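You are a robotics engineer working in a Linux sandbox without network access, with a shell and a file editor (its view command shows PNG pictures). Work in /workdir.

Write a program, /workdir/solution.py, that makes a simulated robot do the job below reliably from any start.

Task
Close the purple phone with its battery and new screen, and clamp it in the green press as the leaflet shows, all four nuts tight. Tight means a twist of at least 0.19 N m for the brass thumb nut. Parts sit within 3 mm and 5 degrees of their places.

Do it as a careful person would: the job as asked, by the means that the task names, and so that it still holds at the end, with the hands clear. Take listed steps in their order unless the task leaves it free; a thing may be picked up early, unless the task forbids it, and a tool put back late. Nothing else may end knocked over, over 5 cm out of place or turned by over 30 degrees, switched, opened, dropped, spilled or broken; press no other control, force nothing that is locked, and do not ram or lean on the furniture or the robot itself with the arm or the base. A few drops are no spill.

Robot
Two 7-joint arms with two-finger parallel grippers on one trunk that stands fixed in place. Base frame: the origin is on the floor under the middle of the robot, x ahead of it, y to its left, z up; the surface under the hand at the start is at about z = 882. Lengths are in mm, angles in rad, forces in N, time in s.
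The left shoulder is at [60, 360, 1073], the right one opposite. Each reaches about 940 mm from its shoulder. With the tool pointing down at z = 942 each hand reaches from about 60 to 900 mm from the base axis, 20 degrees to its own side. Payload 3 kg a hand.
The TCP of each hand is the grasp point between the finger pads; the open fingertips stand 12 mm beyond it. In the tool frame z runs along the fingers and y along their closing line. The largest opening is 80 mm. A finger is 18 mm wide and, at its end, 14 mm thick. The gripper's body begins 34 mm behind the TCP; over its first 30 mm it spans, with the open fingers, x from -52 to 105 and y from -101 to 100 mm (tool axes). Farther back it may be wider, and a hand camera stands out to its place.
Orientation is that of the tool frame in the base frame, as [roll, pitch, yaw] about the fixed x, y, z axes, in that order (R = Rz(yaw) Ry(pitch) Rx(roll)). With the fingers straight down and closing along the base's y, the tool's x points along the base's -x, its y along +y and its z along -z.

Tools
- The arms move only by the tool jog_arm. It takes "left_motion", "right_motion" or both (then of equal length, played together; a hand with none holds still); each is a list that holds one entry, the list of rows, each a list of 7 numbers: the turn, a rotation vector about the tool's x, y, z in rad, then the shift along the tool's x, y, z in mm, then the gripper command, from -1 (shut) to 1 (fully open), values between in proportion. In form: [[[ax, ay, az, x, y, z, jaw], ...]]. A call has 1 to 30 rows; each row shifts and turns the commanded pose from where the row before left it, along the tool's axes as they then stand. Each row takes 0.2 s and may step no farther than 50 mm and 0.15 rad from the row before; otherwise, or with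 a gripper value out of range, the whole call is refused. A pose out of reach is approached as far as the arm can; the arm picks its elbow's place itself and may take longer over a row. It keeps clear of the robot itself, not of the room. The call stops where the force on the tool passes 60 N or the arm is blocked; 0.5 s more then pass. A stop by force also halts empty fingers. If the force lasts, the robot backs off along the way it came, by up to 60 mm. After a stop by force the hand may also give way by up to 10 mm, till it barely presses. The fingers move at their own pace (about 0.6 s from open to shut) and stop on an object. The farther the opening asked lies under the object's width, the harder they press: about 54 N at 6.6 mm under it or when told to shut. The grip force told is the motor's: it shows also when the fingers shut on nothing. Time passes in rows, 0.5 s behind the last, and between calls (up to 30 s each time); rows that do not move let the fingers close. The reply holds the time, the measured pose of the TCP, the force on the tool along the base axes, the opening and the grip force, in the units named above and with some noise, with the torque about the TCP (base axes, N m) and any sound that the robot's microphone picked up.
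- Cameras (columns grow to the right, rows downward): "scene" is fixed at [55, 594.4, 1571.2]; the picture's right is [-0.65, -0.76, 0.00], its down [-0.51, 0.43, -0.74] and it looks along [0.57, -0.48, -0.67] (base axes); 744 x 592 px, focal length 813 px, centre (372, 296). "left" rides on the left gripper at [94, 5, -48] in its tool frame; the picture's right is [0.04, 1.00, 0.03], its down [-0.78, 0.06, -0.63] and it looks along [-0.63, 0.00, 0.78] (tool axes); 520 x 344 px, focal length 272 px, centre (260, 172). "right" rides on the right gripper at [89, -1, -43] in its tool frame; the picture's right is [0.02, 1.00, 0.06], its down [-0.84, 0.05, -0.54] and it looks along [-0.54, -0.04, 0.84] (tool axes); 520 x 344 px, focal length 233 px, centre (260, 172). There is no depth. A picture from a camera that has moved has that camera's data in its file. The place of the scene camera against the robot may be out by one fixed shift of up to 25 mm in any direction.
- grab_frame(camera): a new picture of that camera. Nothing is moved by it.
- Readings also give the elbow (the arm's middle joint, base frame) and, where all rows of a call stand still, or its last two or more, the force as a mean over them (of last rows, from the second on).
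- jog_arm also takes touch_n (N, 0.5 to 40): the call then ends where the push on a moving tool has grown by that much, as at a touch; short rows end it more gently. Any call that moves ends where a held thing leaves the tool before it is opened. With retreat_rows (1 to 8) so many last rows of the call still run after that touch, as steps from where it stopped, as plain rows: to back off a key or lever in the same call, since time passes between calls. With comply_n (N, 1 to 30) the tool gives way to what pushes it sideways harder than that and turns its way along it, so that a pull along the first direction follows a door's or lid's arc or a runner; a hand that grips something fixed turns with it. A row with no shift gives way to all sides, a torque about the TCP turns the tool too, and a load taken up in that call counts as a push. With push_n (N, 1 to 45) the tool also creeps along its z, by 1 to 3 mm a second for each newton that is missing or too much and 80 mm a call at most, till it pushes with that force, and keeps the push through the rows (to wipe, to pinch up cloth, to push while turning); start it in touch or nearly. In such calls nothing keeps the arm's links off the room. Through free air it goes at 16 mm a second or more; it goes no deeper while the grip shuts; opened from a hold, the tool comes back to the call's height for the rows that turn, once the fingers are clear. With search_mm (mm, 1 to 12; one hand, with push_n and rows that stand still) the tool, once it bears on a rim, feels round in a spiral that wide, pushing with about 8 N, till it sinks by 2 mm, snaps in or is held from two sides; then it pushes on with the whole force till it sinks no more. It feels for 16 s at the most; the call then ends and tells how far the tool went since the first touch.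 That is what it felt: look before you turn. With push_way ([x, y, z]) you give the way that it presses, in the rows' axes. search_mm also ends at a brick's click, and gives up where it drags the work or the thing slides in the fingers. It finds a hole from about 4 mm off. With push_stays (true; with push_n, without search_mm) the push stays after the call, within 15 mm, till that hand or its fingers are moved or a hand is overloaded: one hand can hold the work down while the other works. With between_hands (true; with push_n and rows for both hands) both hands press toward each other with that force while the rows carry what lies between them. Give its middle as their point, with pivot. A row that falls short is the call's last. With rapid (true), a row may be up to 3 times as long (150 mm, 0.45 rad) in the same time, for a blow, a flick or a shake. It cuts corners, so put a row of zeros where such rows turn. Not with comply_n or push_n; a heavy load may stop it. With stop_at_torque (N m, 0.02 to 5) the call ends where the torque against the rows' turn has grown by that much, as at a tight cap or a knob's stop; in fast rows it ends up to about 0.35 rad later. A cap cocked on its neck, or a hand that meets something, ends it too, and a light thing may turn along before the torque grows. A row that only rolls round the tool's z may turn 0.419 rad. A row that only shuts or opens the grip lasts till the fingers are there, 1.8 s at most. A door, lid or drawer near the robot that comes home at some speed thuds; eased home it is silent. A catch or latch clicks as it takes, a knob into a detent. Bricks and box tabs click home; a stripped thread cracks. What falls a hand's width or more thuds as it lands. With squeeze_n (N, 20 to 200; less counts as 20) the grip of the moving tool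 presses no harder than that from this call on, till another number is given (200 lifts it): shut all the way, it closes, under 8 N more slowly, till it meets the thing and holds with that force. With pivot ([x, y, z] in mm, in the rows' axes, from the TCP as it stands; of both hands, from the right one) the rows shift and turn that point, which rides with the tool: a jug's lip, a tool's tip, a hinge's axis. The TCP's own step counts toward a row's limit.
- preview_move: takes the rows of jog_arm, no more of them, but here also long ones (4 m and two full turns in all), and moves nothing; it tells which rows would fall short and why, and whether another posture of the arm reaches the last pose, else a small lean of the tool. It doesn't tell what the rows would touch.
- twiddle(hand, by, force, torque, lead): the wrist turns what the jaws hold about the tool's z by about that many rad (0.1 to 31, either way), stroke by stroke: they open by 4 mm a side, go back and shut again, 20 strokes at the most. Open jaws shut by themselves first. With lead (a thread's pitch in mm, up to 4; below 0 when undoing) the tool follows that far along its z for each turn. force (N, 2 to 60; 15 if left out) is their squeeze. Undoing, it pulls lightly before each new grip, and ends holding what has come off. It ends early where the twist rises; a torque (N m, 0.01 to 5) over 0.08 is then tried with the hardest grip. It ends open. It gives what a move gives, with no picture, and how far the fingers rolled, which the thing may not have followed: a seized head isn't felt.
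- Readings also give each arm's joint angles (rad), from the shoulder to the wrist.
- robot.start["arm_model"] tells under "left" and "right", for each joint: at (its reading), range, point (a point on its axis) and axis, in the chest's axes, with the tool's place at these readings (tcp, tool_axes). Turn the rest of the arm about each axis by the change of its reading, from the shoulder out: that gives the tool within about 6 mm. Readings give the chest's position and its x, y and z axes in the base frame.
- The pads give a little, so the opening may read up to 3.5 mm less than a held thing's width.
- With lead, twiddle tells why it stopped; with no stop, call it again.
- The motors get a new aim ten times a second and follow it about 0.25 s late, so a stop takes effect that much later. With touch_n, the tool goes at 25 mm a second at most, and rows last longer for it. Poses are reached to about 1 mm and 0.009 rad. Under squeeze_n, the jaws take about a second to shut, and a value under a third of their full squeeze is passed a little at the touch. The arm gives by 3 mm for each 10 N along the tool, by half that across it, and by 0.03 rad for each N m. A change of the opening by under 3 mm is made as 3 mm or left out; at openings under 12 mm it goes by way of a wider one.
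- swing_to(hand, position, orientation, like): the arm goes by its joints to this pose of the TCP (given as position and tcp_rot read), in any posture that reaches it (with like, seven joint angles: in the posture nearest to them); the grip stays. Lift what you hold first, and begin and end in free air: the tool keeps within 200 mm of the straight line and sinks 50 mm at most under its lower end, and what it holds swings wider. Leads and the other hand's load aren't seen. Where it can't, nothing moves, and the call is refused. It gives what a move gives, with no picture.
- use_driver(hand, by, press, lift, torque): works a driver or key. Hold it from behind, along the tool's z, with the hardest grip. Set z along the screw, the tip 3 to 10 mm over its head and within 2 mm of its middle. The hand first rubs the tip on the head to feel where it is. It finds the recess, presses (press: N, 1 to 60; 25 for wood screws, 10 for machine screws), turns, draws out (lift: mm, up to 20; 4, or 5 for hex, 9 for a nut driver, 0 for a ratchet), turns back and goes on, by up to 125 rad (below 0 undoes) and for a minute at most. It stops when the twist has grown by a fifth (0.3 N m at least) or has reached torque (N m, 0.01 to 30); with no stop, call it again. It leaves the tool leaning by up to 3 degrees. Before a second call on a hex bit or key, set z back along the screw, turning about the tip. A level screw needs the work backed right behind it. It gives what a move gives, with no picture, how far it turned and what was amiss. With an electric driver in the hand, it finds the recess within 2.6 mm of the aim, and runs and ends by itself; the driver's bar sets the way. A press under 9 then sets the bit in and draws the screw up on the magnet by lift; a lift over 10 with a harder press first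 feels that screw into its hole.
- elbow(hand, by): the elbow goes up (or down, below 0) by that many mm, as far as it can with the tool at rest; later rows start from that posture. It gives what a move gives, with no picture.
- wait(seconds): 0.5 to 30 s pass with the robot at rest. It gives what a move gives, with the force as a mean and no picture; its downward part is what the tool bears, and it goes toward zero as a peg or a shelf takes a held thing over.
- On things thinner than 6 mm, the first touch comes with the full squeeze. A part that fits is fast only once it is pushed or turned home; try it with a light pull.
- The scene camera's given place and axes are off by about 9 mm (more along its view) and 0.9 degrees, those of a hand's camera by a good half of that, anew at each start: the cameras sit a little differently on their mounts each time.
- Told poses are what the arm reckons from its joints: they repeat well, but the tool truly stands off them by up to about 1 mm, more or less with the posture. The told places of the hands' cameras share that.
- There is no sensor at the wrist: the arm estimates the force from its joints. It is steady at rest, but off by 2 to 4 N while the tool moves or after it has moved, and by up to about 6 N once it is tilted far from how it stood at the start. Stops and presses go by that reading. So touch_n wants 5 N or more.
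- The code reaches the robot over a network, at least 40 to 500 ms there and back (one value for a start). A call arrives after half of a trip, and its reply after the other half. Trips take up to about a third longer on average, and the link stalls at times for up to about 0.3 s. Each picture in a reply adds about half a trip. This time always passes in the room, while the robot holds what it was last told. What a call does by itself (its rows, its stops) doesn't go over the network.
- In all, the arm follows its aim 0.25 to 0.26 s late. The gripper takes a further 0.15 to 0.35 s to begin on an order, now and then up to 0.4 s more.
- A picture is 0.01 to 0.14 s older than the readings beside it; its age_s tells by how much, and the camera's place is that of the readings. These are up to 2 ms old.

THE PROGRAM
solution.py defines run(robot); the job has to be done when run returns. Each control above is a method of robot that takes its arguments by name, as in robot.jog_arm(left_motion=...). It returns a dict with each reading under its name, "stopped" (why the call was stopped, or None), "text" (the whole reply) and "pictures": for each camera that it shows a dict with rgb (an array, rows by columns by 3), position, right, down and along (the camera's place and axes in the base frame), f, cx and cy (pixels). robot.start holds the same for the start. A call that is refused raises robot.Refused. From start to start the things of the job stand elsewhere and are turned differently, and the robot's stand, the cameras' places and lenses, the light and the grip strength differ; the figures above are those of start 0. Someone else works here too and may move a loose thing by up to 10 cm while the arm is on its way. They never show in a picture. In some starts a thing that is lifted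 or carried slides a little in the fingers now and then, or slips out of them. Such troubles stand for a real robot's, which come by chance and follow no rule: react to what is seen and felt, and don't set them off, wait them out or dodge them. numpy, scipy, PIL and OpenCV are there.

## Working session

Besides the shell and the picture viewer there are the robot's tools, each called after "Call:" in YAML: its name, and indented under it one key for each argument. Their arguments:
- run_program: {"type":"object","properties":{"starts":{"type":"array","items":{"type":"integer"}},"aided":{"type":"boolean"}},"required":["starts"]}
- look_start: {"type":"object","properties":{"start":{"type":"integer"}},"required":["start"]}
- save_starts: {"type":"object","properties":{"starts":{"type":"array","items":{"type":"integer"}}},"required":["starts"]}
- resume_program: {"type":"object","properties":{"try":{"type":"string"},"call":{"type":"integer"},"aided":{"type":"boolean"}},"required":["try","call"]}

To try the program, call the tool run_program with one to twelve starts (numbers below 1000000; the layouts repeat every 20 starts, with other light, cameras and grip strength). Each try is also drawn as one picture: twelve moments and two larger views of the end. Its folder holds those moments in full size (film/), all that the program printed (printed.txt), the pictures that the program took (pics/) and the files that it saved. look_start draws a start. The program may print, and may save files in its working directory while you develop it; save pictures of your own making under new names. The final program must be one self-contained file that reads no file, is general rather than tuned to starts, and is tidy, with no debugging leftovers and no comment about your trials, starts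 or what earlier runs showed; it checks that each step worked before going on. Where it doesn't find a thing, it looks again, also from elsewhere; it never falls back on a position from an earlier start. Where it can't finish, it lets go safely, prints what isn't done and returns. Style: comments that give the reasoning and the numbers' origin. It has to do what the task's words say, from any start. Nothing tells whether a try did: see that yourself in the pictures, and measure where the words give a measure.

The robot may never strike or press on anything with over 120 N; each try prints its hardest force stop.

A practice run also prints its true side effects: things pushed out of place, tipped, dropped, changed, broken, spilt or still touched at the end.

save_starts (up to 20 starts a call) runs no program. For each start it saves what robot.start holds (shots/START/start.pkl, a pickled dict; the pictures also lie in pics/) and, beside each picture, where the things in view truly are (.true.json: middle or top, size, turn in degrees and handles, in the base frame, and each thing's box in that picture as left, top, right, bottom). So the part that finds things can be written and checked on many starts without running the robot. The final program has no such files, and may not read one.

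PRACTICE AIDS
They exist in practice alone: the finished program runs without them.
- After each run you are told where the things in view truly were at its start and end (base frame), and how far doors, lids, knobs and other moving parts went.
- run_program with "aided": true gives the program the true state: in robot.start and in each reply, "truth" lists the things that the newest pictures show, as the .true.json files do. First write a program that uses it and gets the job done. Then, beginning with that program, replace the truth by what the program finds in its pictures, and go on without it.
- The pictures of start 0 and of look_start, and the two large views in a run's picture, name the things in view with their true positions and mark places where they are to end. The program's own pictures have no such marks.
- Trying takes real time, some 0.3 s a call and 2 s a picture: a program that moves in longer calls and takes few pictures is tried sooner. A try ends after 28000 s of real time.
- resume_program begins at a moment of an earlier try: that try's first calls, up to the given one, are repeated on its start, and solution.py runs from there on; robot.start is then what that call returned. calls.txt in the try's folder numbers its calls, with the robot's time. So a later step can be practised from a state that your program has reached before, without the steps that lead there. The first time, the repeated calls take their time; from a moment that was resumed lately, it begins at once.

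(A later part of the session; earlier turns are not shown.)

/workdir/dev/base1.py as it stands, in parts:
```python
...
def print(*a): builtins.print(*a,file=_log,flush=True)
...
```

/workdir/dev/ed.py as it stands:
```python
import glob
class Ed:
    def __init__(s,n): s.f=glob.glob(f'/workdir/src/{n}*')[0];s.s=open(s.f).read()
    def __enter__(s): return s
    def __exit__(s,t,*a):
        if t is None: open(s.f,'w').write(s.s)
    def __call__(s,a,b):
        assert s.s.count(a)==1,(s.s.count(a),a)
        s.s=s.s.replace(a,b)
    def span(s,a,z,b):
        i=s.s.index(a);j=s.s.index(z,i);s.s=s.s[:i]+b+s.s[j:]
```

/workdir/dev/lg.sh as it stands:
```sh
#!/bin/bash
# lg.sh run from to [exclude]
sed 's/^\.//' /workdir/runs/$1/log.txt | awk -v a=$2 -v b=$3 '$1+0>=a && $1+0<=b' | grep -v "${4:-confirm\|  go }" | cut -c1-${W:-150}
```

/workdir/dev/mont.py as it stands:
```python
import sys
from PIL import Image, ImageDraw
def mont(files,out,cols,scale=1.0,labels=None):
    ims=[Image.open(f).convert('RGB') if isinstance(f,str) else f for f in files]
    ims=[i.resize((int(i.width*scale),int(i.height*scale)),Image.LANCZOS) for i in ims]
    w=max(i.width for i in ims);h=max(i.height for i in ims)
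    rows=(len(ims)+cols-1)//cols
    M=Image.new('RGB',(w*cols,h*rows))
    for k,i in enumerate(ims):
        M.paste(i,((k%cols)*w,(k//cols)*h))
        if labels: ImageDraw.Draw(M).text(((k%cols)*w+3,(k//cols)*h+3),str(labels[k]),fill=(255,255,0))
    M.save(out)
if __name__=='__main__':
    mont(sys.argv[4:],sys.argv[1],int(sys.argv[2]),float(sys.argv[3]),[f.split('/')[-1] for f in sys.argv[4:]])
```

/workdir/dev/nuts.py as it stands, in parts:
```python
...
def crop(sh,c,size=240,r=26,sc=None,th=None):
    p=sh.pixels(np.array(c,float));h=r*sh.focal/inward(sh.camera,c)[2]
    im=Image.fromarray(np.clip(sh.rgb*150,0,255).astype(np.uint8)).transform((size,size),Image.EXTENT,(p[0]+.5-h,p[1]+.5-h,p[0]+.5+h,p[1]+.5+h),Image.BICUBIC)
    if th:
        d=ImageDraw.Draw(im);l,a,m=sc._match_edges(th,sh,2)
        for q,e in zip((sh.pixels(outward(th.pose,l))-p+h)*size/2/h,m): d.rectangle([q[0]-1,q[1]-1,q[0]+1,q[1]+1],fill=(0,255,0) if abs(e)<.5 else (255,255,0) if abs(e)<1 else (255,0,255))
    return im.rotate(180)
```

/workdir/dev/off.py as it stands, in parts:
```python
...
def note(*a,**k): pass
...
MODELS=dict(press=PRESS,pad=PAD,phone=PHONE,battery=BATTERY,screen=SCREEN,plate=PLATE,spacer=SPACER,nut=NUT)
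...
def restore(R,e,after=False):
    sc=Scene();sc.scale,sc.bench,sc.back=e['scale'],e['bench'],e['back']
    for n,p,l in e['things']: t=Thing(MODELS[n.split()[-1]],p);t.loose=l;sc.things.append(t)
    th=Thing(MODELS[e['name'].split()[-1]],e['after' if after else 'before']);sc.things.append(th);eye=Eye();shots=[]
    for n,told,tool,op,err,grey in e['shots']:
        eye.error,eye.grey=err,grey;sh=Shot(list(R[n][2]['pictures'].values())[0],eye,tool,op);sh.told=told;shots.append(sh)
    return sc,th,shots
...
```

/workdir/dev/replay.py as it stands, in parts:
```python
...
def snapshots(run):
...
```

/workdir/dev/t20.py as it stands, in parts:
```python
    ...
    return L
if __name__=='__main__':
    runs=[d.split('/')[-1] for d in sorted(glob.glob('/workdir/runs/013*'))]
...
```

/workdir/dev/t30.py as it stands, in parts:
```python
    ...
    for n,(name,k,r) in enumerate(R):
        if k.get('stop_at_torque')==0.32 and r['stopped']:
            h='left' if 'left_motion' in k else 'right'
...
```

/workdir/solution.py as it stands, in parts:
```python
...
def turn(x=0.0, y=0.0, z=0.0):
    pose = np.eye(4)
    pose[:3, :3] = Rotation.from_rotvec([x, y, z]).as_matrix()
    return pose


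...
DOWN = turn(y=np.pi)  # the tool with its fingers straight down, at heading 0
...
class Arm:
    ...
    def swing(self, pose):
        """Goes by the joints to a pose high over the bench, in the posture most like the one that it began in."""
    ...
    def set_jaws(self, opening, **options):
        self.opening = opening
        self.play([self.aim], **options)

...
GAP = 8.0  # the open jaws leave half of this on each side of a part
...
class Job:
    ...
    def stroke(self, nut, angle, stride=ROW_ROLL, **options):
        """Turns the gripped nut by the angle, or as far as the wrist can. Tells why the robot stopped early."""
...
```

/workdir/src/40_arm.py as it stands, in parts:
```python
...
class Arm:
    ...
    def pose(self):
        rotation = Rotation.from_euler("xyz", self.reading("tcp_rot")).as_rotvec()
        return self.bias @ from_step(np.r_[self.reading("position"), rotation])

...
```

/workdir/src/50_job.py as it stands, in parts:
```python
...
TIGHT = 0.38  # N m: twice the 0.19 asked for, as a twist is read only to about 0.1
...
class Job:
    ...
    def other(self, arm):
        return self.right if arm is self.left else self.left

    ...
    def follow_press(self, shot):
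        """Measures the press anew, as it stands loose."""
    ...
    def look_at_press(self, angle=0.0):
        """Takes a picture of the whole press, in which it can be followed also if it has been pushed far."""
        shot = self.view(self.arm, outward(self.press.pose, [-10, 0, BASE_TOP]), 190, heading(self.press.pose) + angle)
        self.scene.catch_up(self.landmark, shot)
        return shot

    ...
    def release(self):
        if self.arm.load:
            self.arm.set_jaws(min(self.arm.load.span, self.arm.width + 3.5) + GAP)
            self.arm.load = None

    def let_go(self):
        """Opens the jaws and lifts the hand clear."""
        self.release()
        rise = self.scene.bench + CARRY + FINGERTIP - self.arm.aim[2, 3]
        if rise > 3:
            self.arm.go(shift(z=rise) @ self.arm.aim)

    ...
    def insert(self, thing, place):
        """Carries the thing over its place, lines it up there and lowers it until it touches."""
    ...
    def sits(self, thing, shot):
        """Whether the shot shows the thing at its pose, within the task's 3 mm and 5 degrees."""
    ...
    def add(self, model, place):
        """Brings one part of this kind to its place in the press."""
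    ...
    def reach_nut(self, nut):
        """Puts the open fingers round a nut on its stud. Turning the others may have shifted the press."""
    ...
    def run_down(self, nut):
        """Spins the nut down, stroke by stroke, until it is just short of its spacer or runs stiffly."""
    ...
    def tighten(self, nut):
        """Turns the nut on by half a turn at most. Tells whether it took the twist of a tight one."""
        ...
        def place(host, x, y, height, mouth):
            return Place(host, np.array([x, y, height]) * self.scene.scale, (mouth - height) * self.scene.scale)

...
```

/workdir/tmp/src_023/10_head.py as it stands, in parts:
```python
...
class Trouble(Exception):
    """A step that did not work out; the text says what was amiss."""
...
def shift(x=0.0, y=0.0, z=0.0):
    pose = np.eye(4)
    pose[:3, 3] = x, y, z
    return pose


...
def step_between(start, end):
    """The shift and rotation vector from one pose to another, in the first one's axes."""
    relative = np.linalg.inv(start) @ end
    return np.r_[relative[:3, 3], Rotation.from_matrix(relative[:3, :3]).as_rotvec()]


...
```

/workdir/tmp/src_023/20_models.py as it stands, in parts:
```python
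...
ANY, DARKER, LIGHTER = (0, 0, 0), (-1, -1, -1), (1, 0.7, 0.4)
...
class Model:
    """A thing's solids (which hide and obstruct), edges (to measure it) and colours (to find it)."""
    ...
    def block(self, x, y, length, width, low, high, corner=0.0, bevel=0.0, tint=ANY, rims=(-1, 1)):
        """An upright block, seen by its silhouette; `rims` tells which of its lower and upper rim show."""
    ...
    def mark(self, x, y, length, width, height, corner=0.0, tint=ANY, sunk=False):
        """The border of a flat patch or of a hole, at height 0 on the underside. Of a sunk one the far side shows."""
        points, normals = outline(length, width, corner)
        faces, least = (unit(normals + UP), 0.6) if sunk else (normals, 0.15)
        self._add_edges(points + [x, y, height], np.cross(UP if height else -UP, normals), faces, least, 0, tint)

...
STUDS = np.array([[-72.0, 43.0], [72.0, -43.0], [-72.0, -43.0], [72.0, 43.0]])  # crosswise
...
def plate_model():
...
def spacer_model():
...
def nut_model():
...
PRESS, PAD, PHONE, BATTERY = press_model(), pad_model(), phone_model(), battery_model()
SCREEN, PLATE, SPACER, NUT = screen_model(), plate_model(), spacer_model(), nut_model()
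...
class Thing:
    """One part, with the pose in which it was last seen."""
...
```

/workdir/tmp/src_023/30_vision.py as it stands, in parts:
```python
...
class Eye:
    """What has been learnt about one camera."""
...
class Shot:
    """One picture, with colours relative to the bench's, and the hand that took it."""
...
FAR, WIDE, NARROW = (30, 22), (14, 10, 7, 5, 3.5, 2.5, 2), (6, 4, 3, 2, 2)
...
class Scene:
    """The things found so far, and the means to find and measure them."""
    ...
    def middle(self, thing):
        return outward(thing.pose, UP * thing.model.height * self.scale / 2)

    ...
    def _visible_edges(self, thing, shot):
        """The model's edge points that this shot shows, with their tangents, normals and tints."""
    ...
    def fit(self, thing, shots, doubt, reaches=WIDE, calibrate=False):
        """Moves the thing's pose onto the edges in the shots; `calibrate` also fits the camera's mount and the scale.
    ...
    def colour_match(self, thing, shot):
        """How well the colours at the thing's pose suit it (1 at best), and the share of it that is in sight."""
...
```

View /workdir/tmp/a.png

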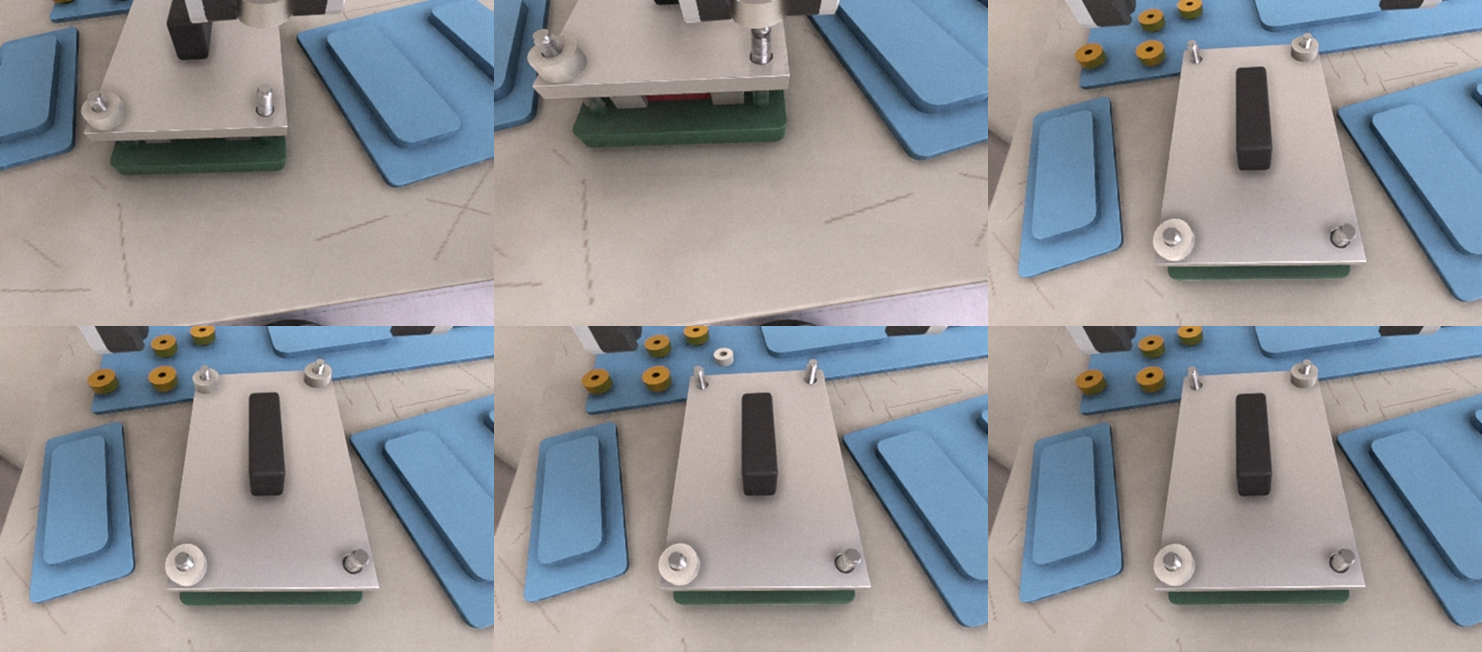

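```bash
cd /workdir && cat > dev/t31.py <<'E'
import sys,glob,pickle,numpy as np,os
def load(d):
    f=open(d+'/rec.pkl','rb');R=[]
    while 1:
        try:R.append(pickle.load(f))
        except EOFError:return R
w=lambda a:(a+180)%360-180
for d in sorted(glob.glob('runs/01[3-9]*')+glob.glob('runs/02[34]*')):
    if not os.path.exists(d+'/rec.pkl'): continue
    R=load(d);out=[];cur=None
    for l in open(d+'/log.txt'):
        x=l.lstrip('.').split()
        if len(x)>3 and x[2]=='ADD': cur=x[3]
        if len(x)>3 and x[2]=='down' and cur=='spacer' and float(x[3])<7:
            n=int(x[0]);k=R[n][1];h='left' if 'left_motion' in k else 'right';p=np.array(R[n][2][h+'_position'])
            if n+3>=len(R): continue
            def tr(m):
                c=[t for t in R[m][2]['truth'] if t['name'].endswith('spacer')]
                t=min(c,key=lambda t:np.linalg.norm(np.subtract(t['centre'][:2],p[:2])));return np.r_[t['centre'],t['yaw']]
            try: a,b,c=tr(n),tr(n+1),tr(n+3)
            except ValueError: continue
            f=lambda v:'%d,%d,%d,%d'%(*v[:3],w(v[3]))
            out.append('%.1fs'%(R[n+1][2]['time']-R[n][2]['time'])+(' [%s|%s]'%(f(b-a),f(c-b)) if max(abs(np.r_[(b-a)[:3],w((b-a)[3])/2,(c-b)[:3],w((c-b)[3])/2]))>1 else ''))
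    if out: print(d[5:],R[n][2][h+'_gripper_width'],' '.join(out))
E
python dev/t31.py; grep -h -B6 -A3 "STOP.*[0-9][0-9] N" runs/019_start135/log.txt | grep -v "confirm\|  go" | grep -A8 -B3 "77" | cut -c1-170 | head -20
```

```text
013_start101 17.6 1.9s 1.2s 2.2s 1.7s
013_start103 18.0 2.2s 1.7s 2.0s 1.7s
013_start104 17.2 1.4s 1.6s 1.4s 1.6s
013_start105 18.5 1.0s 1.6s 2.1s 1.3s
013_start109 17.4 1.3s 1.3s [0,1,-2,0|0,0,0,0]
013_start111 17.9 1.4s [1,0,0,0|0,0,2,0] 1.2s 1.2s [0,0,0,-10|0,0,0,0] 1.2s
013_start113 18.7 1.9s 2.3s 1.8s 2.3s
013_start116 19.2 1.6s 2.1s 1.0s 1.1s
013_start119 17.8 1.2s
014_start102 17.4 1.7s 1.3s 1.1s 1.1s
014_start109 17.4 1.8s 1.3s 1.3s 1.4s
016_start108 17.0 1.4s 1.6s 1.3s 1.6s
016_start118 16.7 1.1s 1.8s 1.1s 1.1s
016_start129 17.1 1.4s 1.9s 1.6s 1.0s
019_start120 18.9 1.5s 1.2s 1.5s [1,1,0,7|0,0,0,0] 2.0s
019_start122 17.1 1.6s 1.9s 1.6s 1.6s [1,1,0,6|0,0,0,0]
019_start126 16.9 1.5s 1.9s 1.7s 1.9s
019_start127 18.9 1.5s 1.6s 1.2s 1.2s
019_start129 17.1 1.7s 1.4s 1.4s 1.2s
019_start130 18.6 1.5s 1.2s 1.2s 1.2s
019_start132 17.7 1.8s 1.1s 1.6s 1.5s [1,0,0,-3|0,0,0,0]
019_start134 17.2 1.1s 1.0s 1.4s 1.2s
019_start135 16.5 2.1s 1.8s 1.6s 1.2s
019_start137 17.9 2.4s 1.0s 1.1s 1.4s
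023_start123 17.9 1.4s 1.9s 1.7s 1.7s
023_start125 18.2 1.6s 2.0s 1.7s 1.3s
023_start127 18.3 1.2s 2.0s 1.1s 1.2s
023_start131 17.5 1.2s 1.0s 1.6s 1.5s
023_start133 18.3 1.4s 1.6s [-2,1,0,-9|0,0,0,0] 1.6s 1.5s
023_start135 16.5 1.3s 1.9s 1.4s 1.3s
023_start139 17.7 1.7s 1.5s 1.7s 2.1s
023_start149 17.4 1.3s 1.2s 1.8s 1.3s
024_start125 18.2 1.6s 1.6s 1.2s 1.2s
024_start135 16.5 2.5s 1.7s 2.1s [-2,2,8,-12|28,73,-8,53] 2.1s
024_start142 17.3 2.2s 1.4s 1.6s 1.8s
024_start147 18.4 1.9s 1.4s 1.7s 1.6s
024_start155 16.6 1.6s 2.2s 2.5s 2.1s
024_start157 17.7 1.9s 1.4s 1.2s 1.0s
147 236   grasp <373.9 -211.1 898.6 h-18.7 t0.0> clear 0.92 room 230.62 merit 5.92
149 238   lies [0.93, 0.9] <373.7 -211.3 885.9 h-18.7 t0.0> TRUE 373 -210 885 h-154 t0
150 241   short -0.33 [-0.0 0.2 0.3 4.4 -0.8 0.7] [-1.4 1.3 1.9]
151 242   STOP stopped in row 1 (right hand): the force on the tool passed its limit at 77 N (the readings are from after the stop); the commanded pose is now the me
151 242   gripped 17.80 18.51 19.50
```

```bash
cd /workdir && cat dev/off.py | head -60; grep -l SOUND runs/0*/log.txt
```

```text
"""offline helpers"""
import glob,pickle,sys,json,time
sys.path.insert(0,'/workdir/dev')
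from mont import mont
from PIL import Image, ImageDraw
for _f in sorted(glob.glob('/workdir/src/[1-8]*.py')): exec(compile(open(_f).read(),_f,'exec'))
np.set_printoptions(precision=2,suppress=True,linewidth=220)
def note(*a,**k): pass
def toolpose(st,h):
    T=np.eye(4);T[:3,3]=st[h+'_position'];T[:3,:3]=Rotation.from_euler('xyz',st[h+'_tcp_rot']).as_matrix();return T
def mkshot(p,eye,h): return Shot(p,eye,toolpose(p['state'],h),p['state'][h+'_gripper_width'])
def tpose(t): return shift(*t['centre'][:2],t['foot_top_z'][0])@turn(z=np.radians(t['yaw']))
MODELS=dict(press=PRESS,pad=PAD,phone=PHONE,battery=BATTERY,screen=SCREEN,plate=PLATE,spacer=SPACER,nut=NUT)
def truth(s):
    T={}
    for s in(s%20,s%20+20):
      for c in ['scene','left','right']:
        for t in json.load(open(f'/workdir/shots/{s}/pics/000_{c}.true.json'))['things']:
            if 'yaw' in t and t['name'].split()[-1] in MODELS and not any(u['name']==t['name'] and np.linalg.norm(np.subtract(u['centre'],t['centre']))<6 for u in T.values()): T[len(T)]=t
    return list(T.values())
def truescene(s):
    sc=Scene();T=truth(s);sc.things=[Thing(MODELS[t['name'].split()[-1]],tpose(t)) for t in T]
    sc.scale=[t for t in T if t['name'].endswith('press')][0]['size'][0]/176;return sc
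def draw(sc,things,shot,k=2,crop=False):
    im=Image.fromarray(np.clip(shot.rgb*150,0,255).astype(np.uint8)).resize((shot.rgb.shape[1]*k,shot.rgb.shape[0]*k),Image.BICUBIC);d=ImageDraw.Draw(im);A=[]
    for t in things:
        l,a,m=sc._match_edges(t,shot,2)
        for p,e in zip((shot.pixels(outward(t.pose,l))+.5)*k-.5,m):
            d.rectangle([p[0],p[1],p[0]+1,p[1]+1],fill=(0,255,0) if abs(e)<.5 else (255,255,0) if abs(e)<1 else (255,0,255));A.append(p)
    if crop and A: A=np.array(A);im=im.crop((*(A.min(0)-25),*(A.max(0)+25)))
    return im.rotate(180)
def load(run):
    f=open(glob.glob(f'/workdir/runs/{run}')[0]+'/rec.pkl','rb');R=[]
    while 1:
        try:R.append(pickle.load(f))
        except EOFError:break
    for r in R:
        for p in (r[2].get('pictures') or {}).values(): p['rgb']=cv2.imdecode(np.frombuffer(p['rgb'],np.uint8),1)
    return R
from replay import snapshots
def restore(R,e,after=False):
    sc=Scene();sc.scale,sc.bench,sc.back=e['scale'],e['bench'],e['back']
    for n,p,l in e['things']: t=Thing(MODELS[n.split()[-1]],p);t.loose=l;sc.things.append(t)
    th=Thing(MODELS[e['name'].split()[-1]],e['after' if after else 'before']);sc.things.append(th);eye=Eye();shots=[]
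    for n,told,tool,op,err,grey in e['shots']:
        eye.error,eye.grey=err,grey;sh=Shot(list(R[n][2]['pictures'].values())[0],eye,tool,op);sh.told=told;shots.append(sh)
    return sc,th,shots
def ortho(sh,pose,L,W,z,k=6):
    g=np.stack(np.meshgrid(np.arange(-L/2,L/2,1/k),np.arange(W/2,-W/2,-1/k),[z]),-1)[:,:,0]
    return Image.fromarray(np.clip(sample(sh.rgb,sh.pixels(outward(pose,g)))*150,0,255).astype(np.uint8))
K=np.array([1,1,1,1e3,1e3,1e3])
runs/013_start111/log.txt
runs/016_start129/log.txt
runs/017_start103/log.txt
runs/018_start122/log.txt
runs/024_start135/log.txt
```

```bash
cd /workdir && cat > dev/t32.py <<'E'
from nuts import *
import os
data=[]
for d in sorted(glob.glob('/workdir/runs/01[69]*')+glob.glob('/workdir/runs/02[34]*')):
    run=os.path.basename(d);cur=None;ns=[]
    for l in open(d+'/log.txt'):
        x=l.lstrip('.').split()
        if len(x)>3 and x[2]=='ADD': cur=x[3]
        if len(x)>3 and x[2]=='down' and cur=='spacer' and float(x[3])<7: ns.append(int(x[0]))
    if len(ns)!=4: continue
    R=load(run);S=snapshots(run)
    for i,n in enumerate(ns):
        m=next(m for m in range(n,len(R)) if R[m][0]=='grab_frame')
        es=[e for e in S if e['n']==m and e['name']=='press']
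        if not es: continue
        sc,th,shots=restore(R,es[-1],True)
        sc.things=[t for t in sc.things if t.model is not SPACER]
        data.append((run,i,m,sc.scale,[(t.model.name,t.pose) for t in sc.things],shots[0].__dict__|dict(eye=shots[0].eye.__dict__)))
    load.cache_clear();snapshots.cache_clear()
pickle.dump(data,open('/workdir/tmp/sp.pkl','wb'));print(len(data))
E
cat > dev/t33.py <<'E'
from nuts import *
def cases():
    for run,i,m,scale,ths,sd in pickle.load(open('/workdir/tmp/sp.pkl','rb')):
        sc=Scene();sc.scale=scale;sc.things=[Thing(MODELS[n.split()[-1]],p) for n,p in ths]
        sh=Shot.__new__(Shot);sh.__dict__=dict(sd);sh.eye=Eye();sh.eye.__dict__=sd['eye']
        press=[t for t in sc.things if t.model is PRESS][0]
        for j,(x,y) in enumerate(STUDS):
            yield run,i,j,(j<=i and not(run=='024_start135' and j==2)),sc,sh,Thing(SPACER,press.pose@shift(*np.array([x,y,44.2])*scale))
if __name__=='__main__':
    out={}
    for run,i,j,there,sc,sh,th in cases():
        p=th.pose
        a=sc.fit(th,[sh],np.repeat([3,1e-6],3));miss=np.abs(step_between(p,th.pose)[:3]);a*=np.all(miss<[3,3,5]);th.pose=p
        b=sc.fit(th,[sh],np.repeat([1,1e-6],3),NARROW[1:])
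        out.setdefault((j,there),[]).append((a,b))
    for k,v in sorted(out.items()): print(k,len(v),np.percentile(v,[0,5,25,50,75,95,100],axis=0).T.ravel())
E
cd dev && python t32.py && python t33.py
```

```text
108
(0, True) 108 [0.   0.89 0.93 0.95 0.96 0.98 1.   0.   0.89 0.91 0.93 0.96 0.98 1.  ]
(1, False) 27 [0.   0.   0.   0.   0.05 0.38 0.47 0.1  0.1  0.14 0.2  0.24 0.28 0.29]
(1, True) 81 [0.   0.49 0.58 0.6  0.63 0.66 0.68 0.   0.49 0.58 0.61 0.63 0.66 0.68]
(2, False) 56 [0.   0.   0.27 0.29 0.32 0.35 0.38 0.   0.02 0.07 0.11 0.19 0.27 0.28]
(2, True) 52 [0.   0.69 0.74 0.77 0.8  0.83 0.86 0.   0.69 0.74 0.77 0.8  0.83 0.87]
(3, False) 81 [0.   0.   0.   0.   0.33 0.4  0.43 0.   0.05 0.1  0.14 0.17 0.23 0.38]
(3, True) 27 [0.   0.   0.49 0.54 0.6  0.72 0.83 0.44 0.46 0.51 0.55 0.61 0.71 0.86]
```

```bash
cd /workdir/dev && cat > t34.py <<'E'
from t33 import *
L=[]
for run,i,j,there,sc,sh,th in cases():
    if not there: continue
    a=sc.fit(th,[sh],np.repeat([3,1e-6],3));L.append((a-(.2 if j in(0,2) else 0),a,run,i,j,sc,sh,th))
L.sort(key=lambda x:x[0]);ims=[]
for _,a,run,i,j,sc,sh,th in L[:12]:
    print(run,i,j,round(a,2),len(sc._visible_edges(th,sh)[0]));ims.append(crop(sh,sc.middle(th),220,22,sc,th))
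mont(ims,'/workdir/tmp/a.png',6,1)
E
rm -f ../tmp/a.png; python t34.py
```

```text
019_start122 2 0 0.0 10
019_start122 2 2 0.0 0
019_start126 0 0 0.0 16
019_start135 0 0 0.0 0
019_start126 2 2 0.17 47
019_start126 2 0 0.22 46
019_start126 2 1 0.17 58
019_start122 2 1 0.19 47
019_start129 3 3 0.44 43
019_start132 3 3 0.45 44
016_start129 3 1 0.46 41
024_start147 3 3 0.47 43
```

View /workdir/tmp/a.png

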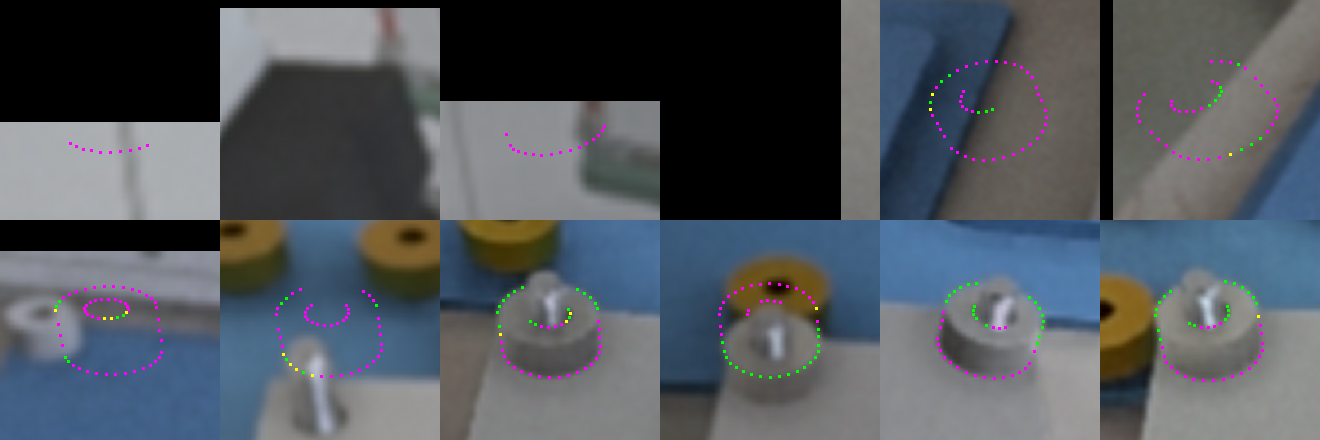

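```bash
cd /workdir/dev && cat > t35.py <<'E'
from t33 import *
def mk(hole):
    m=Model("spacer",20,20,8,0);m.block(0,0,20.2,20.2,0,8,corner=10.1)
    if hole: m.mark(0, 0, 8.7, 8.7, 8, corner=4.35, tint=DARKER)
    return m
M=[mk(0),mk(1)];out={}
for run,i,j,there,sc,sh,th in cases():
    if (run,i) in(('019_start122',2),('019_start126',0),('019_start126',2),('019_start135',0)): continue
    v=[]
    for m in M:
        for dd,re in((3,WIDE),(3,NARROW),(.3,NARROW[2:])):
            t=Thing(m,th.pose);a=sc.fit(t,[sh],np.repeat([dd,1e-6],3),re);v.append(a*np.all(np.abs(step_between(th.pose,t.pose)[:3])<[3,3,5]))
    out.setdefault(there,[]).append(v)
for k,v in sorted(out.items()): print(k,len(v));print(np.percentile(v,[0,1,5,50,95,99,100],axis=0).T)
E
python t35.py
```

```text
False 156
[[0.   0.   0.   0.23 0.5  0.59 0.61]
 [0.   0.   0.   0.32 0.55 0.64 0.68]
 [0.   0.03 0.05 0.16 0.34 0.44 0.48]
 [0.   0.   0.   0.37 0.54 0.59 0.61]
 [0.   0.   0.07 0.37 0.53 0.58 0.62]
 [0.04 0.04 0.07 0.17 0.33 0.42 0.44]]
True 260
[[0.53 0.78 0.89 0.95 1.   1.   1.  ]
 [0.73 0.79 0.88 0.95 1.   1.   1.  ]
 [0.33 0.42 0.85 0.95 1.   1.   1.  ]
 [0.   0.76 0.85 0.93 0.98 1.   1.  ]
 [0.74 0.78 0.85 0.93 0.98 1.   1.  ]
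 [0.33 0.39 0.83 0.91 0.98 1.   1.  ]]
```

```bash
cd /workdir && python - <<'E'
import sys; sys.path.insert(0,'dev')
from ed import Ed
with Ed(20) as r:
    r("def spacer_model():","def spacer_model(tint):")
    r("corner=10.1, tint=LIGHTER)","corner=10.1, tint=tint)")
    r("plate_model(), spacer_model(), nut_model()\n","plate_model(), spacer_model(LIGHTER), nut_model()\nSPACER_ON_PLATE = spacer_model(ANY)  # there it is no whiter than the ground\n")
    r("        self.turned = 0.0  # how far a nut has been screwed on","        self.turned, self.twist = 0.0, 0.0  # how far a nut has been screwed on, and how tight it was found")
with Ed(50) as r:
    r.span("        goal, flat = thing.pose, thing.model.symmetry > 0","    def add(self",'''        flat = thing.model is not SPACER
        seen = Thing(thing.model if flat else SPACER_ON_PLATE, thing.pose)
        share = self.scene.fit(seen, [shot], np.repeat([3, 0.02 if flat else 1e-6], 3))
        note("  inspect", share, self.scene.colour_match(seen, shot), step_between(thing.pose, seen.pose) * [1, 1, 1, 1e3, 1e3, 1e3], truth=seen)
        if np.any(np.abs(step_between(thing.pose, seen.pose)) > [3, 3, 5, 0.12, 0.12, 0.087]):
            return False  # one picture tells height and tilt less well
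        if flat:
            return share > 0.55 and self.scene.colour_match(seen, shot)[0] > 0.4
        return share > 0.68  # a bare stud, its hole and the plate's corner pass for up to 0.6 of a spacer's edges

    def take_stock(self, thing, place):
        """Looks at the press after a try. Tells whether the thing is in its place, be it put or fallen there."""
        scene, shot = self.scene, self.look_at_press()
        self.follow_press(shot)
        if thing.loose or thing.model is NUT:  # a nut is left on its stud only if it held when pulled
            return thing in scene.things and not thing.loose
        if thing in scene.things:
            scene.things.remove(thing)
        thing.pose = place.pose
        if self.sits(thing, shot) or any(self.sits(thing, self.look_at_press(angle)) for angle in (-0.6, 0.6)):
            scene.things.append(thing)
        return thing in scene.things

''')
    r('Tells whether it took the twist of a tight one."""','Reads the twist that it takes."""')
    r.span('            note("  twist"',"    # ---- the whole",'''            nut.twist = held - arm.torque
            note("  twist", nut.twist, nut.turned / 2 / np.pi, truth=nut, level=nut.twist < 0.19)
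            if nut.twist > TIGHT:
                return

    def clamp(self, nuts):
        """Takes the nuts crosswise, round after round, so that the plate goes down evenly, until all stay tight."""
        pending, high, failures = list(nuts), list(nuts), 0
        for _ in range(60):
            nut = pending.pop(0)
            note("NUT", nuts.index(nut))
            before, nut.twist = nut.turned, 0.0
            try:
                self.let_go()
                self.reach_nut(nut)
                if nut in high:
                    self.run_down(nut)
                    high.remove(nut)
                else:
                    self.tighten(nut)
            except Trouble as trouble:
                note("TROUBLE", trouble)
                self.release()
                failures += 1
                if failures > 5:
                    raise Trouble(f"the nuts could not be tightened: {trouble}") from trouble
            if nut.turned - before > 0.6:  # the plate may have gone down, which eases the other nuts
                pending += [other for other in nuts if other not in pending + [nut] and other.twist < AMPLE]
            if nut.twist < TIGHT:
                pending.append(nut)
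            if not pending:
                return
        raise Trouble(f"{len(pending)} of the nuts do not get tight")

''')
    r("as a twist is read only to about 0.1\n","as a twist is read only to about 0.1\nAMPLE = 0.48  # a nut this tight is left alone: another try would only push the press round\n")
E
W=170 dev/lg.sh 024_start142 70 100 "confirm\|  go \|swing\|press\|off"; W=130 dev/lg.sh 024_start125 490 512 "confirm\|  go \|swing\|STOP"; python dev/t30.py 024_start125 024_start142
```

```text
70 126   inspect 0.88 [0.92 0.98] [0.1 -0.7 0.1 -2.3 -0.3 -0.7] TRUE 579 152 890 h-6 t0
70 126 ADD battery
76 136   grasp <765.6 -87.2 903.3 h9.4 t0.0> clear 1.70 room 56.54 merit 6.43
78 139   refit battery 0.97 <771.7 -88.3 882.1 h-170.7 t0.2>
78 139   lies [0.96, 0.98, 0.96] <771.7 -88.3 882.1 h-170.7 t0.2> TRUE 772 -89 882 h-171 t0
79 143   short 2.57 [0.2 -1.3 -2.6 -7.3 0.8 -2.7] [-4.6 -3.2 4.8]
79 143 TROUBLE the fingers met something beside the battery
82 147 ADD battery
84 150   grasp <771.8 -88.5 894.6 h-80.6 t0.2> clear 15.37 room 1.87 merit 4.17
86 154   lies [0.96, 0.98] <771.6 -88.6 882.2 h-170.6 t0.1> TRUE 772 -89 882 h-171 t0
87 157   short 0.40 [-0.2 -0.3 -0.4 -3.2 -1.7 2.6] [0.0 1.0 0.6]
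88 159   gripped 59.70 60.46 14.90
91 167   held 0.91 [0.6 0.5 -0.0 -2.6 -2.3 -0.9] 59.70 14.90 TRUE 589 150 963 h-6 t0
91 167   host 0.88 [-0.1 -0.3 19.5 0.0 0.0 -0.5] TRUE 579 152 890 h-6 t0
93 169   held 0.98 [-0.4 -0.1 0.0 0.6 -2.8 1.3] 59.70 15.20 TRUE 589 151 902 h-6 t0
93 169   host 0.69 [-0.4 -0.4 19.5 0.0 0.0 -1.3] TRUE 579 152 890 h-6 t0
94 172   down -1.28 [-0.8 -0.2 1.3 5.2 -3.1 -0.7] [-0.3 0.5 -0.8] 59.70
98 178   inspect 0.98 [0.97 1.00] [0.6 -0.1 0.1 -2.5 1.2 2.4] TRUE 589 151 893 h-6 t0
98 178 ADD screen
100 180   grasp <586.6 44.3 893.1 h-4.7 t0.0> clear 5.91 room 216.73 merit 9.98
490 952   nut 0.55 [0.4 0.5 0.0] <422.6 216.4 940.3 h124.8 t0.1> TRUE 422 216 940 h57 t0
493 957   stroke 1.15 4.86 True <422.9 215.5 955.7 h-147.7 t0.3> [2.3 -2.2 0.1] 2.11 24.60 TRUE 423 215 940 h55 t0
494 959   stroke 0.08 4.87 False <423.0 215.9 955.5 h-152.1 t0.5> [2.4 0.0 0.7] 2.04 24.60 TRUE 423 215 940 h50 t0
495 961   twist 0.40 4.87 TRUE 423 215 940 h50 t0
495 961 NUT 0
498 969   caught pressure plate 0.94 [1.0 -0.4 0.0 -0.0 -0.0 -7.8]
500 974   nut 0.88 [-0.8 -0.4 -0.0] <282.2 231.5 939.8 h-176.8 t0.1> TRUE 283 232 940 h-64 t0
503 980   stroke 1.15 5.20 True <282.1 231.3 956.5 h-177.4 t0.3> [1.0 -4.1 0.2] 1.33 24.60 TRUE 283 231 940 h-64 t0
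504 981   stroke 0.08 5.21 False <282.2 231.7 956.5 h178.7 t0.4> [2.8 3.3 -0.7] 1.27 24.60 TRUE 283 231 940 h-68 t0
505 983   twist 0.04 5.21 TRUE 283 231 940 h-68 t0
507 986   stroke 1.15 5.23 True <281.5 231.4 956.5 h170.4 t0.4> [0.8 -6.4 2.2] 1.13 24.60 TRUE 282 231 940 h-76 t0
508 988   stroke 0.08 5.24 False <281.6 232.6 956.6 h167.5 t0.4> [3.6 0.7 0.9] 1.08 24.60 TRUE 282 232 940 h-79 t0
509 989   twist 0.49 5.24 TRUE 282 232 940 h-79 t0
512 1001 END cpu 22.69
024_start125
024_start142
```

```bash
cd /workdir && python - <<'E'
import sys; sys.path.insert(0,'dev')
from ed import Ed
with Ed(50) as r:
    r("""            if self.stroke(nut, 1.15, 0.04, stop_at_torque=np.clip(0.36 + idle - arm.torque, 0.15, 0.4)):
""","""            stopped = self.stroke(nut, 1.15, 0.04, stop_at_torque=min(max(0.36 + idle - arm.torque, 0.15), 0.4))
            if stopped:
""")
    r("nut.twist = held - arm.torque\n","nut.twist = held - arm.torque if stopped else 0.0\n")
E
sed -i "s/k.get('stop_at_torque')==0.32/0<k.get('stop_at_torque',0)<=0.4/" dev/t30.py
cat build.py; python build.py final; awk 'length>120{print FILENAME": "FNR": "length}' solution.py; python -m pyflakes solution.py 2>&1 | head; cat src/10_head.py; sed -n '/def approach/,/def holds/p' solution.py
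```

```text
import glob,re,sys
src=''.join(open(f).read().rstrip('\n')+'\n\n\n' for f in sorted(glob.glob('/workdir/src/*.py'))).rstrip('\n')+'\n'
if 'final' in sys.argv: src=re.sub(r'(?m)^ *note\(.*\n','',src)
else:
    src+=open('/workdir/dev/wrap.py').read()
    for f in sys.argv[1:]: src+='\n'+open(f).read()
compile(src,'s','exec');open('/workdir/solution.py','w').write(src);print(len(src.split('\n')),'lines')
1522 lines
solution.py: 1225: 122
python3.13: No module named pyflakes
"""Closes the phone and clamps it in the screen press, in the leaflet's order.

Pad, phone, battery, screen, pad, pressure plate, four spacers, four thumb nuts.
The phone's green board and the screen's blue tab go to the press's yellow mark,
the battery's gold contact toward the phone's blue board.

The fits are about half a millimetre, while the told place of a hand camera is
off by 5 mm. So each hand first calibrates its camera on the press. After that
a thing is found by its colours and measured by fitting the edges of its model:
before the grip, in the hand just over its place, and after it is let go.

Poses are 4 x 4 matrices; lengths are in mm, angles in rad.
"""
import contextlib

import cv2
import numpy as np
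from scipy.spatial.transform import Rotation


class Trouble(Exception):
    """A step that did not work out; the text says what was amiss."""


# ---------------------------------------------------------------- geometry

UP = np.array([0.0, 0.0, 1.0])


def shift(x=0.0, y=0.0, z=0.0):
    pose = np.eye(4)
    pose[:3, 3] = x, y, z
    return pose


def turn(x=0.0, y=0.0, z=0.0):
    pose = np.eye(4)
    pose[:3, :3] = Rotation.from_rotvec([x, y, z]).as_matrix()
    return pose


def from_step(step):
    """The pose for a shift and a rotation vector (six numbers)."""
    return shift(*step[:3]) @ turn(*step[3:])


def step_between(start, end):
    """The shift and rotation vector from one pose to another, in the first one's axes."""
    relative = np.linalg.inv(start) @ end
    return np.r_[relative[:3, 3], Rotation.from_matrix(relative[:3, :3]).as_rotvec()]


def outward(pose, points):
    """Points given in the pose's frame, in the frame that the pose is given in."""
    return np.asarray(points) @ pose[:3, :3].T + pose[:3, 3]


def inward(pose, points):
    return (np.asarray(points) - pose[:3, 3]) @ pose[:3, :3]


def unit(vectors):
    return vectors / (np.linalg.norm(vectors, axis=-1, keepdims=True) + 1e-9)


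def wrap(angle, period=2 * np.pi):
    return (angle + period / 2) % period - period / 2


def heading(pose):
    """The turn about the vertical, read from the y axis, so that it suits things and tools alike."""
    return np.arctan2(-pose[0, 1], pose[1, 1])


def tilt(pose):
    return np.arccos(min(1.0, abs(pose[2, 2])))


def level_distance(one, other):
    return np.linalg.norm(one[:2, 3] - other[:2, 3])


DOWN = turn(y=np.pi)  # the tool with its fingers straight down, at heading 0


    def approach(self, thing, goal):
        """Measures the thing and its neighbours from afar, and the thing again with the hand just over it."""
        scene, arm = self.scene, self.arm
        far = self.view(arm, thing.pose[:3, 3], 200, heading(self.press.pose))
        shots = [far]
        if tilt(thing.pose) > 0.03 or not scene.confirm(thing, shots) or scene.edge_share(thing, shots) < 0.8:
            shots.append(self.view(arm, thing.pose[:3, 3] + [0, 70 * arm.way, 0], 200, heading(self.press.pose)))
            if not scene.confirm(thing, shots):
                self.give_up_on(thing, far)
        for other in scene.things:
            if other.loose and tilt(other.pose) < 0.03 and 0 < level_distance(other.pose, thing.pose) < 110:
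                scene.confirm(other, [far], NARROW)
        scene.refresh(far)
        for _ in range(3):  # the near view may show that it is tipped, which calls for another grasp
            planned = thing.pose
            self.plan_grasp(thing, goal, far)
            arm.opening = thing.span + GAP
            self.travel(arm, thing.pose @ thing.grasp @ shift(z=-38))
            shots.append(arm.look())
            scene.measure(thing, shots)
            if scene.belies(thing, shots[-1], 30, 0.45):
                self.give_up_on(thing, shots[-1])
            if tilt(np.linalg.inv(planned) @ thing.pose) < 0.1:
                return
        raise Trouble(f"it cannot be told how the {thing.model.name} lies")

    def pick(self, thing):
        """Puts the fingers round the thing, grips it and lifts it off."""
        scene, arm, grip = self.scene, self.arm, GRIPS[thing.model]
        tool = thing.pose @ thing.grasp
        self.balked.append(tool)
        short = arm.feel(tool @ shift(z=-25), tool, force=8)
        if short > grip.spare:
            raise Trouble(f"the fingers met something beside the {thing.model.name}")
        thing.grasp = np.linalg.inv(thing.pose) @ arm.pose
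        # Shut all the way, the jaws would fold a pad once it begins to bow.
        arm.set_jaws(thing.span - 2.5 if thing.model is PAD else 0.0, squeeze_n=grip.squeeze)
        arm.load, thing.loose = thing, False
        self.check_hold()
        self.balked.pop()
        scene.leave_pedestal(thing)
        arm.go(shift(z=10) @ arm.aim, stride=10)

    def holds(self):
```

```bash
cd /workdir && cat > dev/lint.py <<'E'
import ast,builtins,re,sys
s=open('/workdir/solution.py').read();t=ast.parse(s)
glob={n.id for b in t.body if isinstance(b,ast.Assign) for x in b.targets for n in ast.walk(x) if isinstance(n,ast.Name)}|{b.name for b in t.body if hasattr(b,'name')}|{(a.asname or a.name) for b in t.body if isinstance(b,(ast.Import,ast.ImportFrom)) for a in b.names}
tops=[b for b in t.body if isinstance(b,ast.FunctionDef)]+[f for c in t.body if isinstance(c,ast.ClassDef) for f in c.body if isinstance(f,ast.FunctionDef)]
for f in tops:
    st={n.id for n in ast.walk(f) if isinstance(n,ast.Name) and isinstance(n.ctx,ast.Store)}|{a.arg for a in ast.walk(f) if isinstance(a,ast.arg)}|{n.name for n in ast.walk(f) if isinstance(n,(ast.ExceptHandler,ast.FunctionDef)) and n.name and n is not f}
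    ld={n.id for n in ast.walk(f) if isinstance(n,ast.Name) and isinstance(n.ctx,ast.Load)}
    if st-ld-{'_','self'}: print('unused',f.name,st-ld-{'_','self'})
    if ld-st-glob-set(dir(builtins)): print('undefined',f.name,ld-st-glob-set(dir(builtins)))
    if st&glob: print('shadows',f.name,st&glob)
for n in glob|{f.name for f in tops}|{a.attr for a in ast.walk(t) if isinstance(a,ast.Attribute) and isinstance(a.ctx,ast.Store)}:
    if len(re.findall(r'\b'+n+r'\b',s))<2: print('never used',n)
for i,l in enumerate(s.split('\n')):
    if len(l)>120: print('long',i+1,l)
E
python - <<'E'
import sys; sys.path.insert(0,'dev')
from ed import Ed
with Ed(50) as r:
    r("""        try:
            taker.set_jaws(nut.span + 2 * GAP)
            giver.swing(shift(450, 0, self.scene.bench + 350) @ turn(x=-giver.way * np.pi / 2) @ DOWN @ turn(z=np.pi / 4))
""","""        meeting = shift(450, 0, self.scene.bench + 350)  # before the chest, where both arms reach
        try:
            taker.set_jaws(nut.span + 2 * GAP)
            giver.swing(meeting @ turn(x=-giver.way * np.pi / 2) @ DOWN @ turn(z=np.pi / 4))
""")
E
python build.py final && python dev/lint.py; python build.py
```

```text
1523 lines
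unused candidates {'score'}
1607 lines
```

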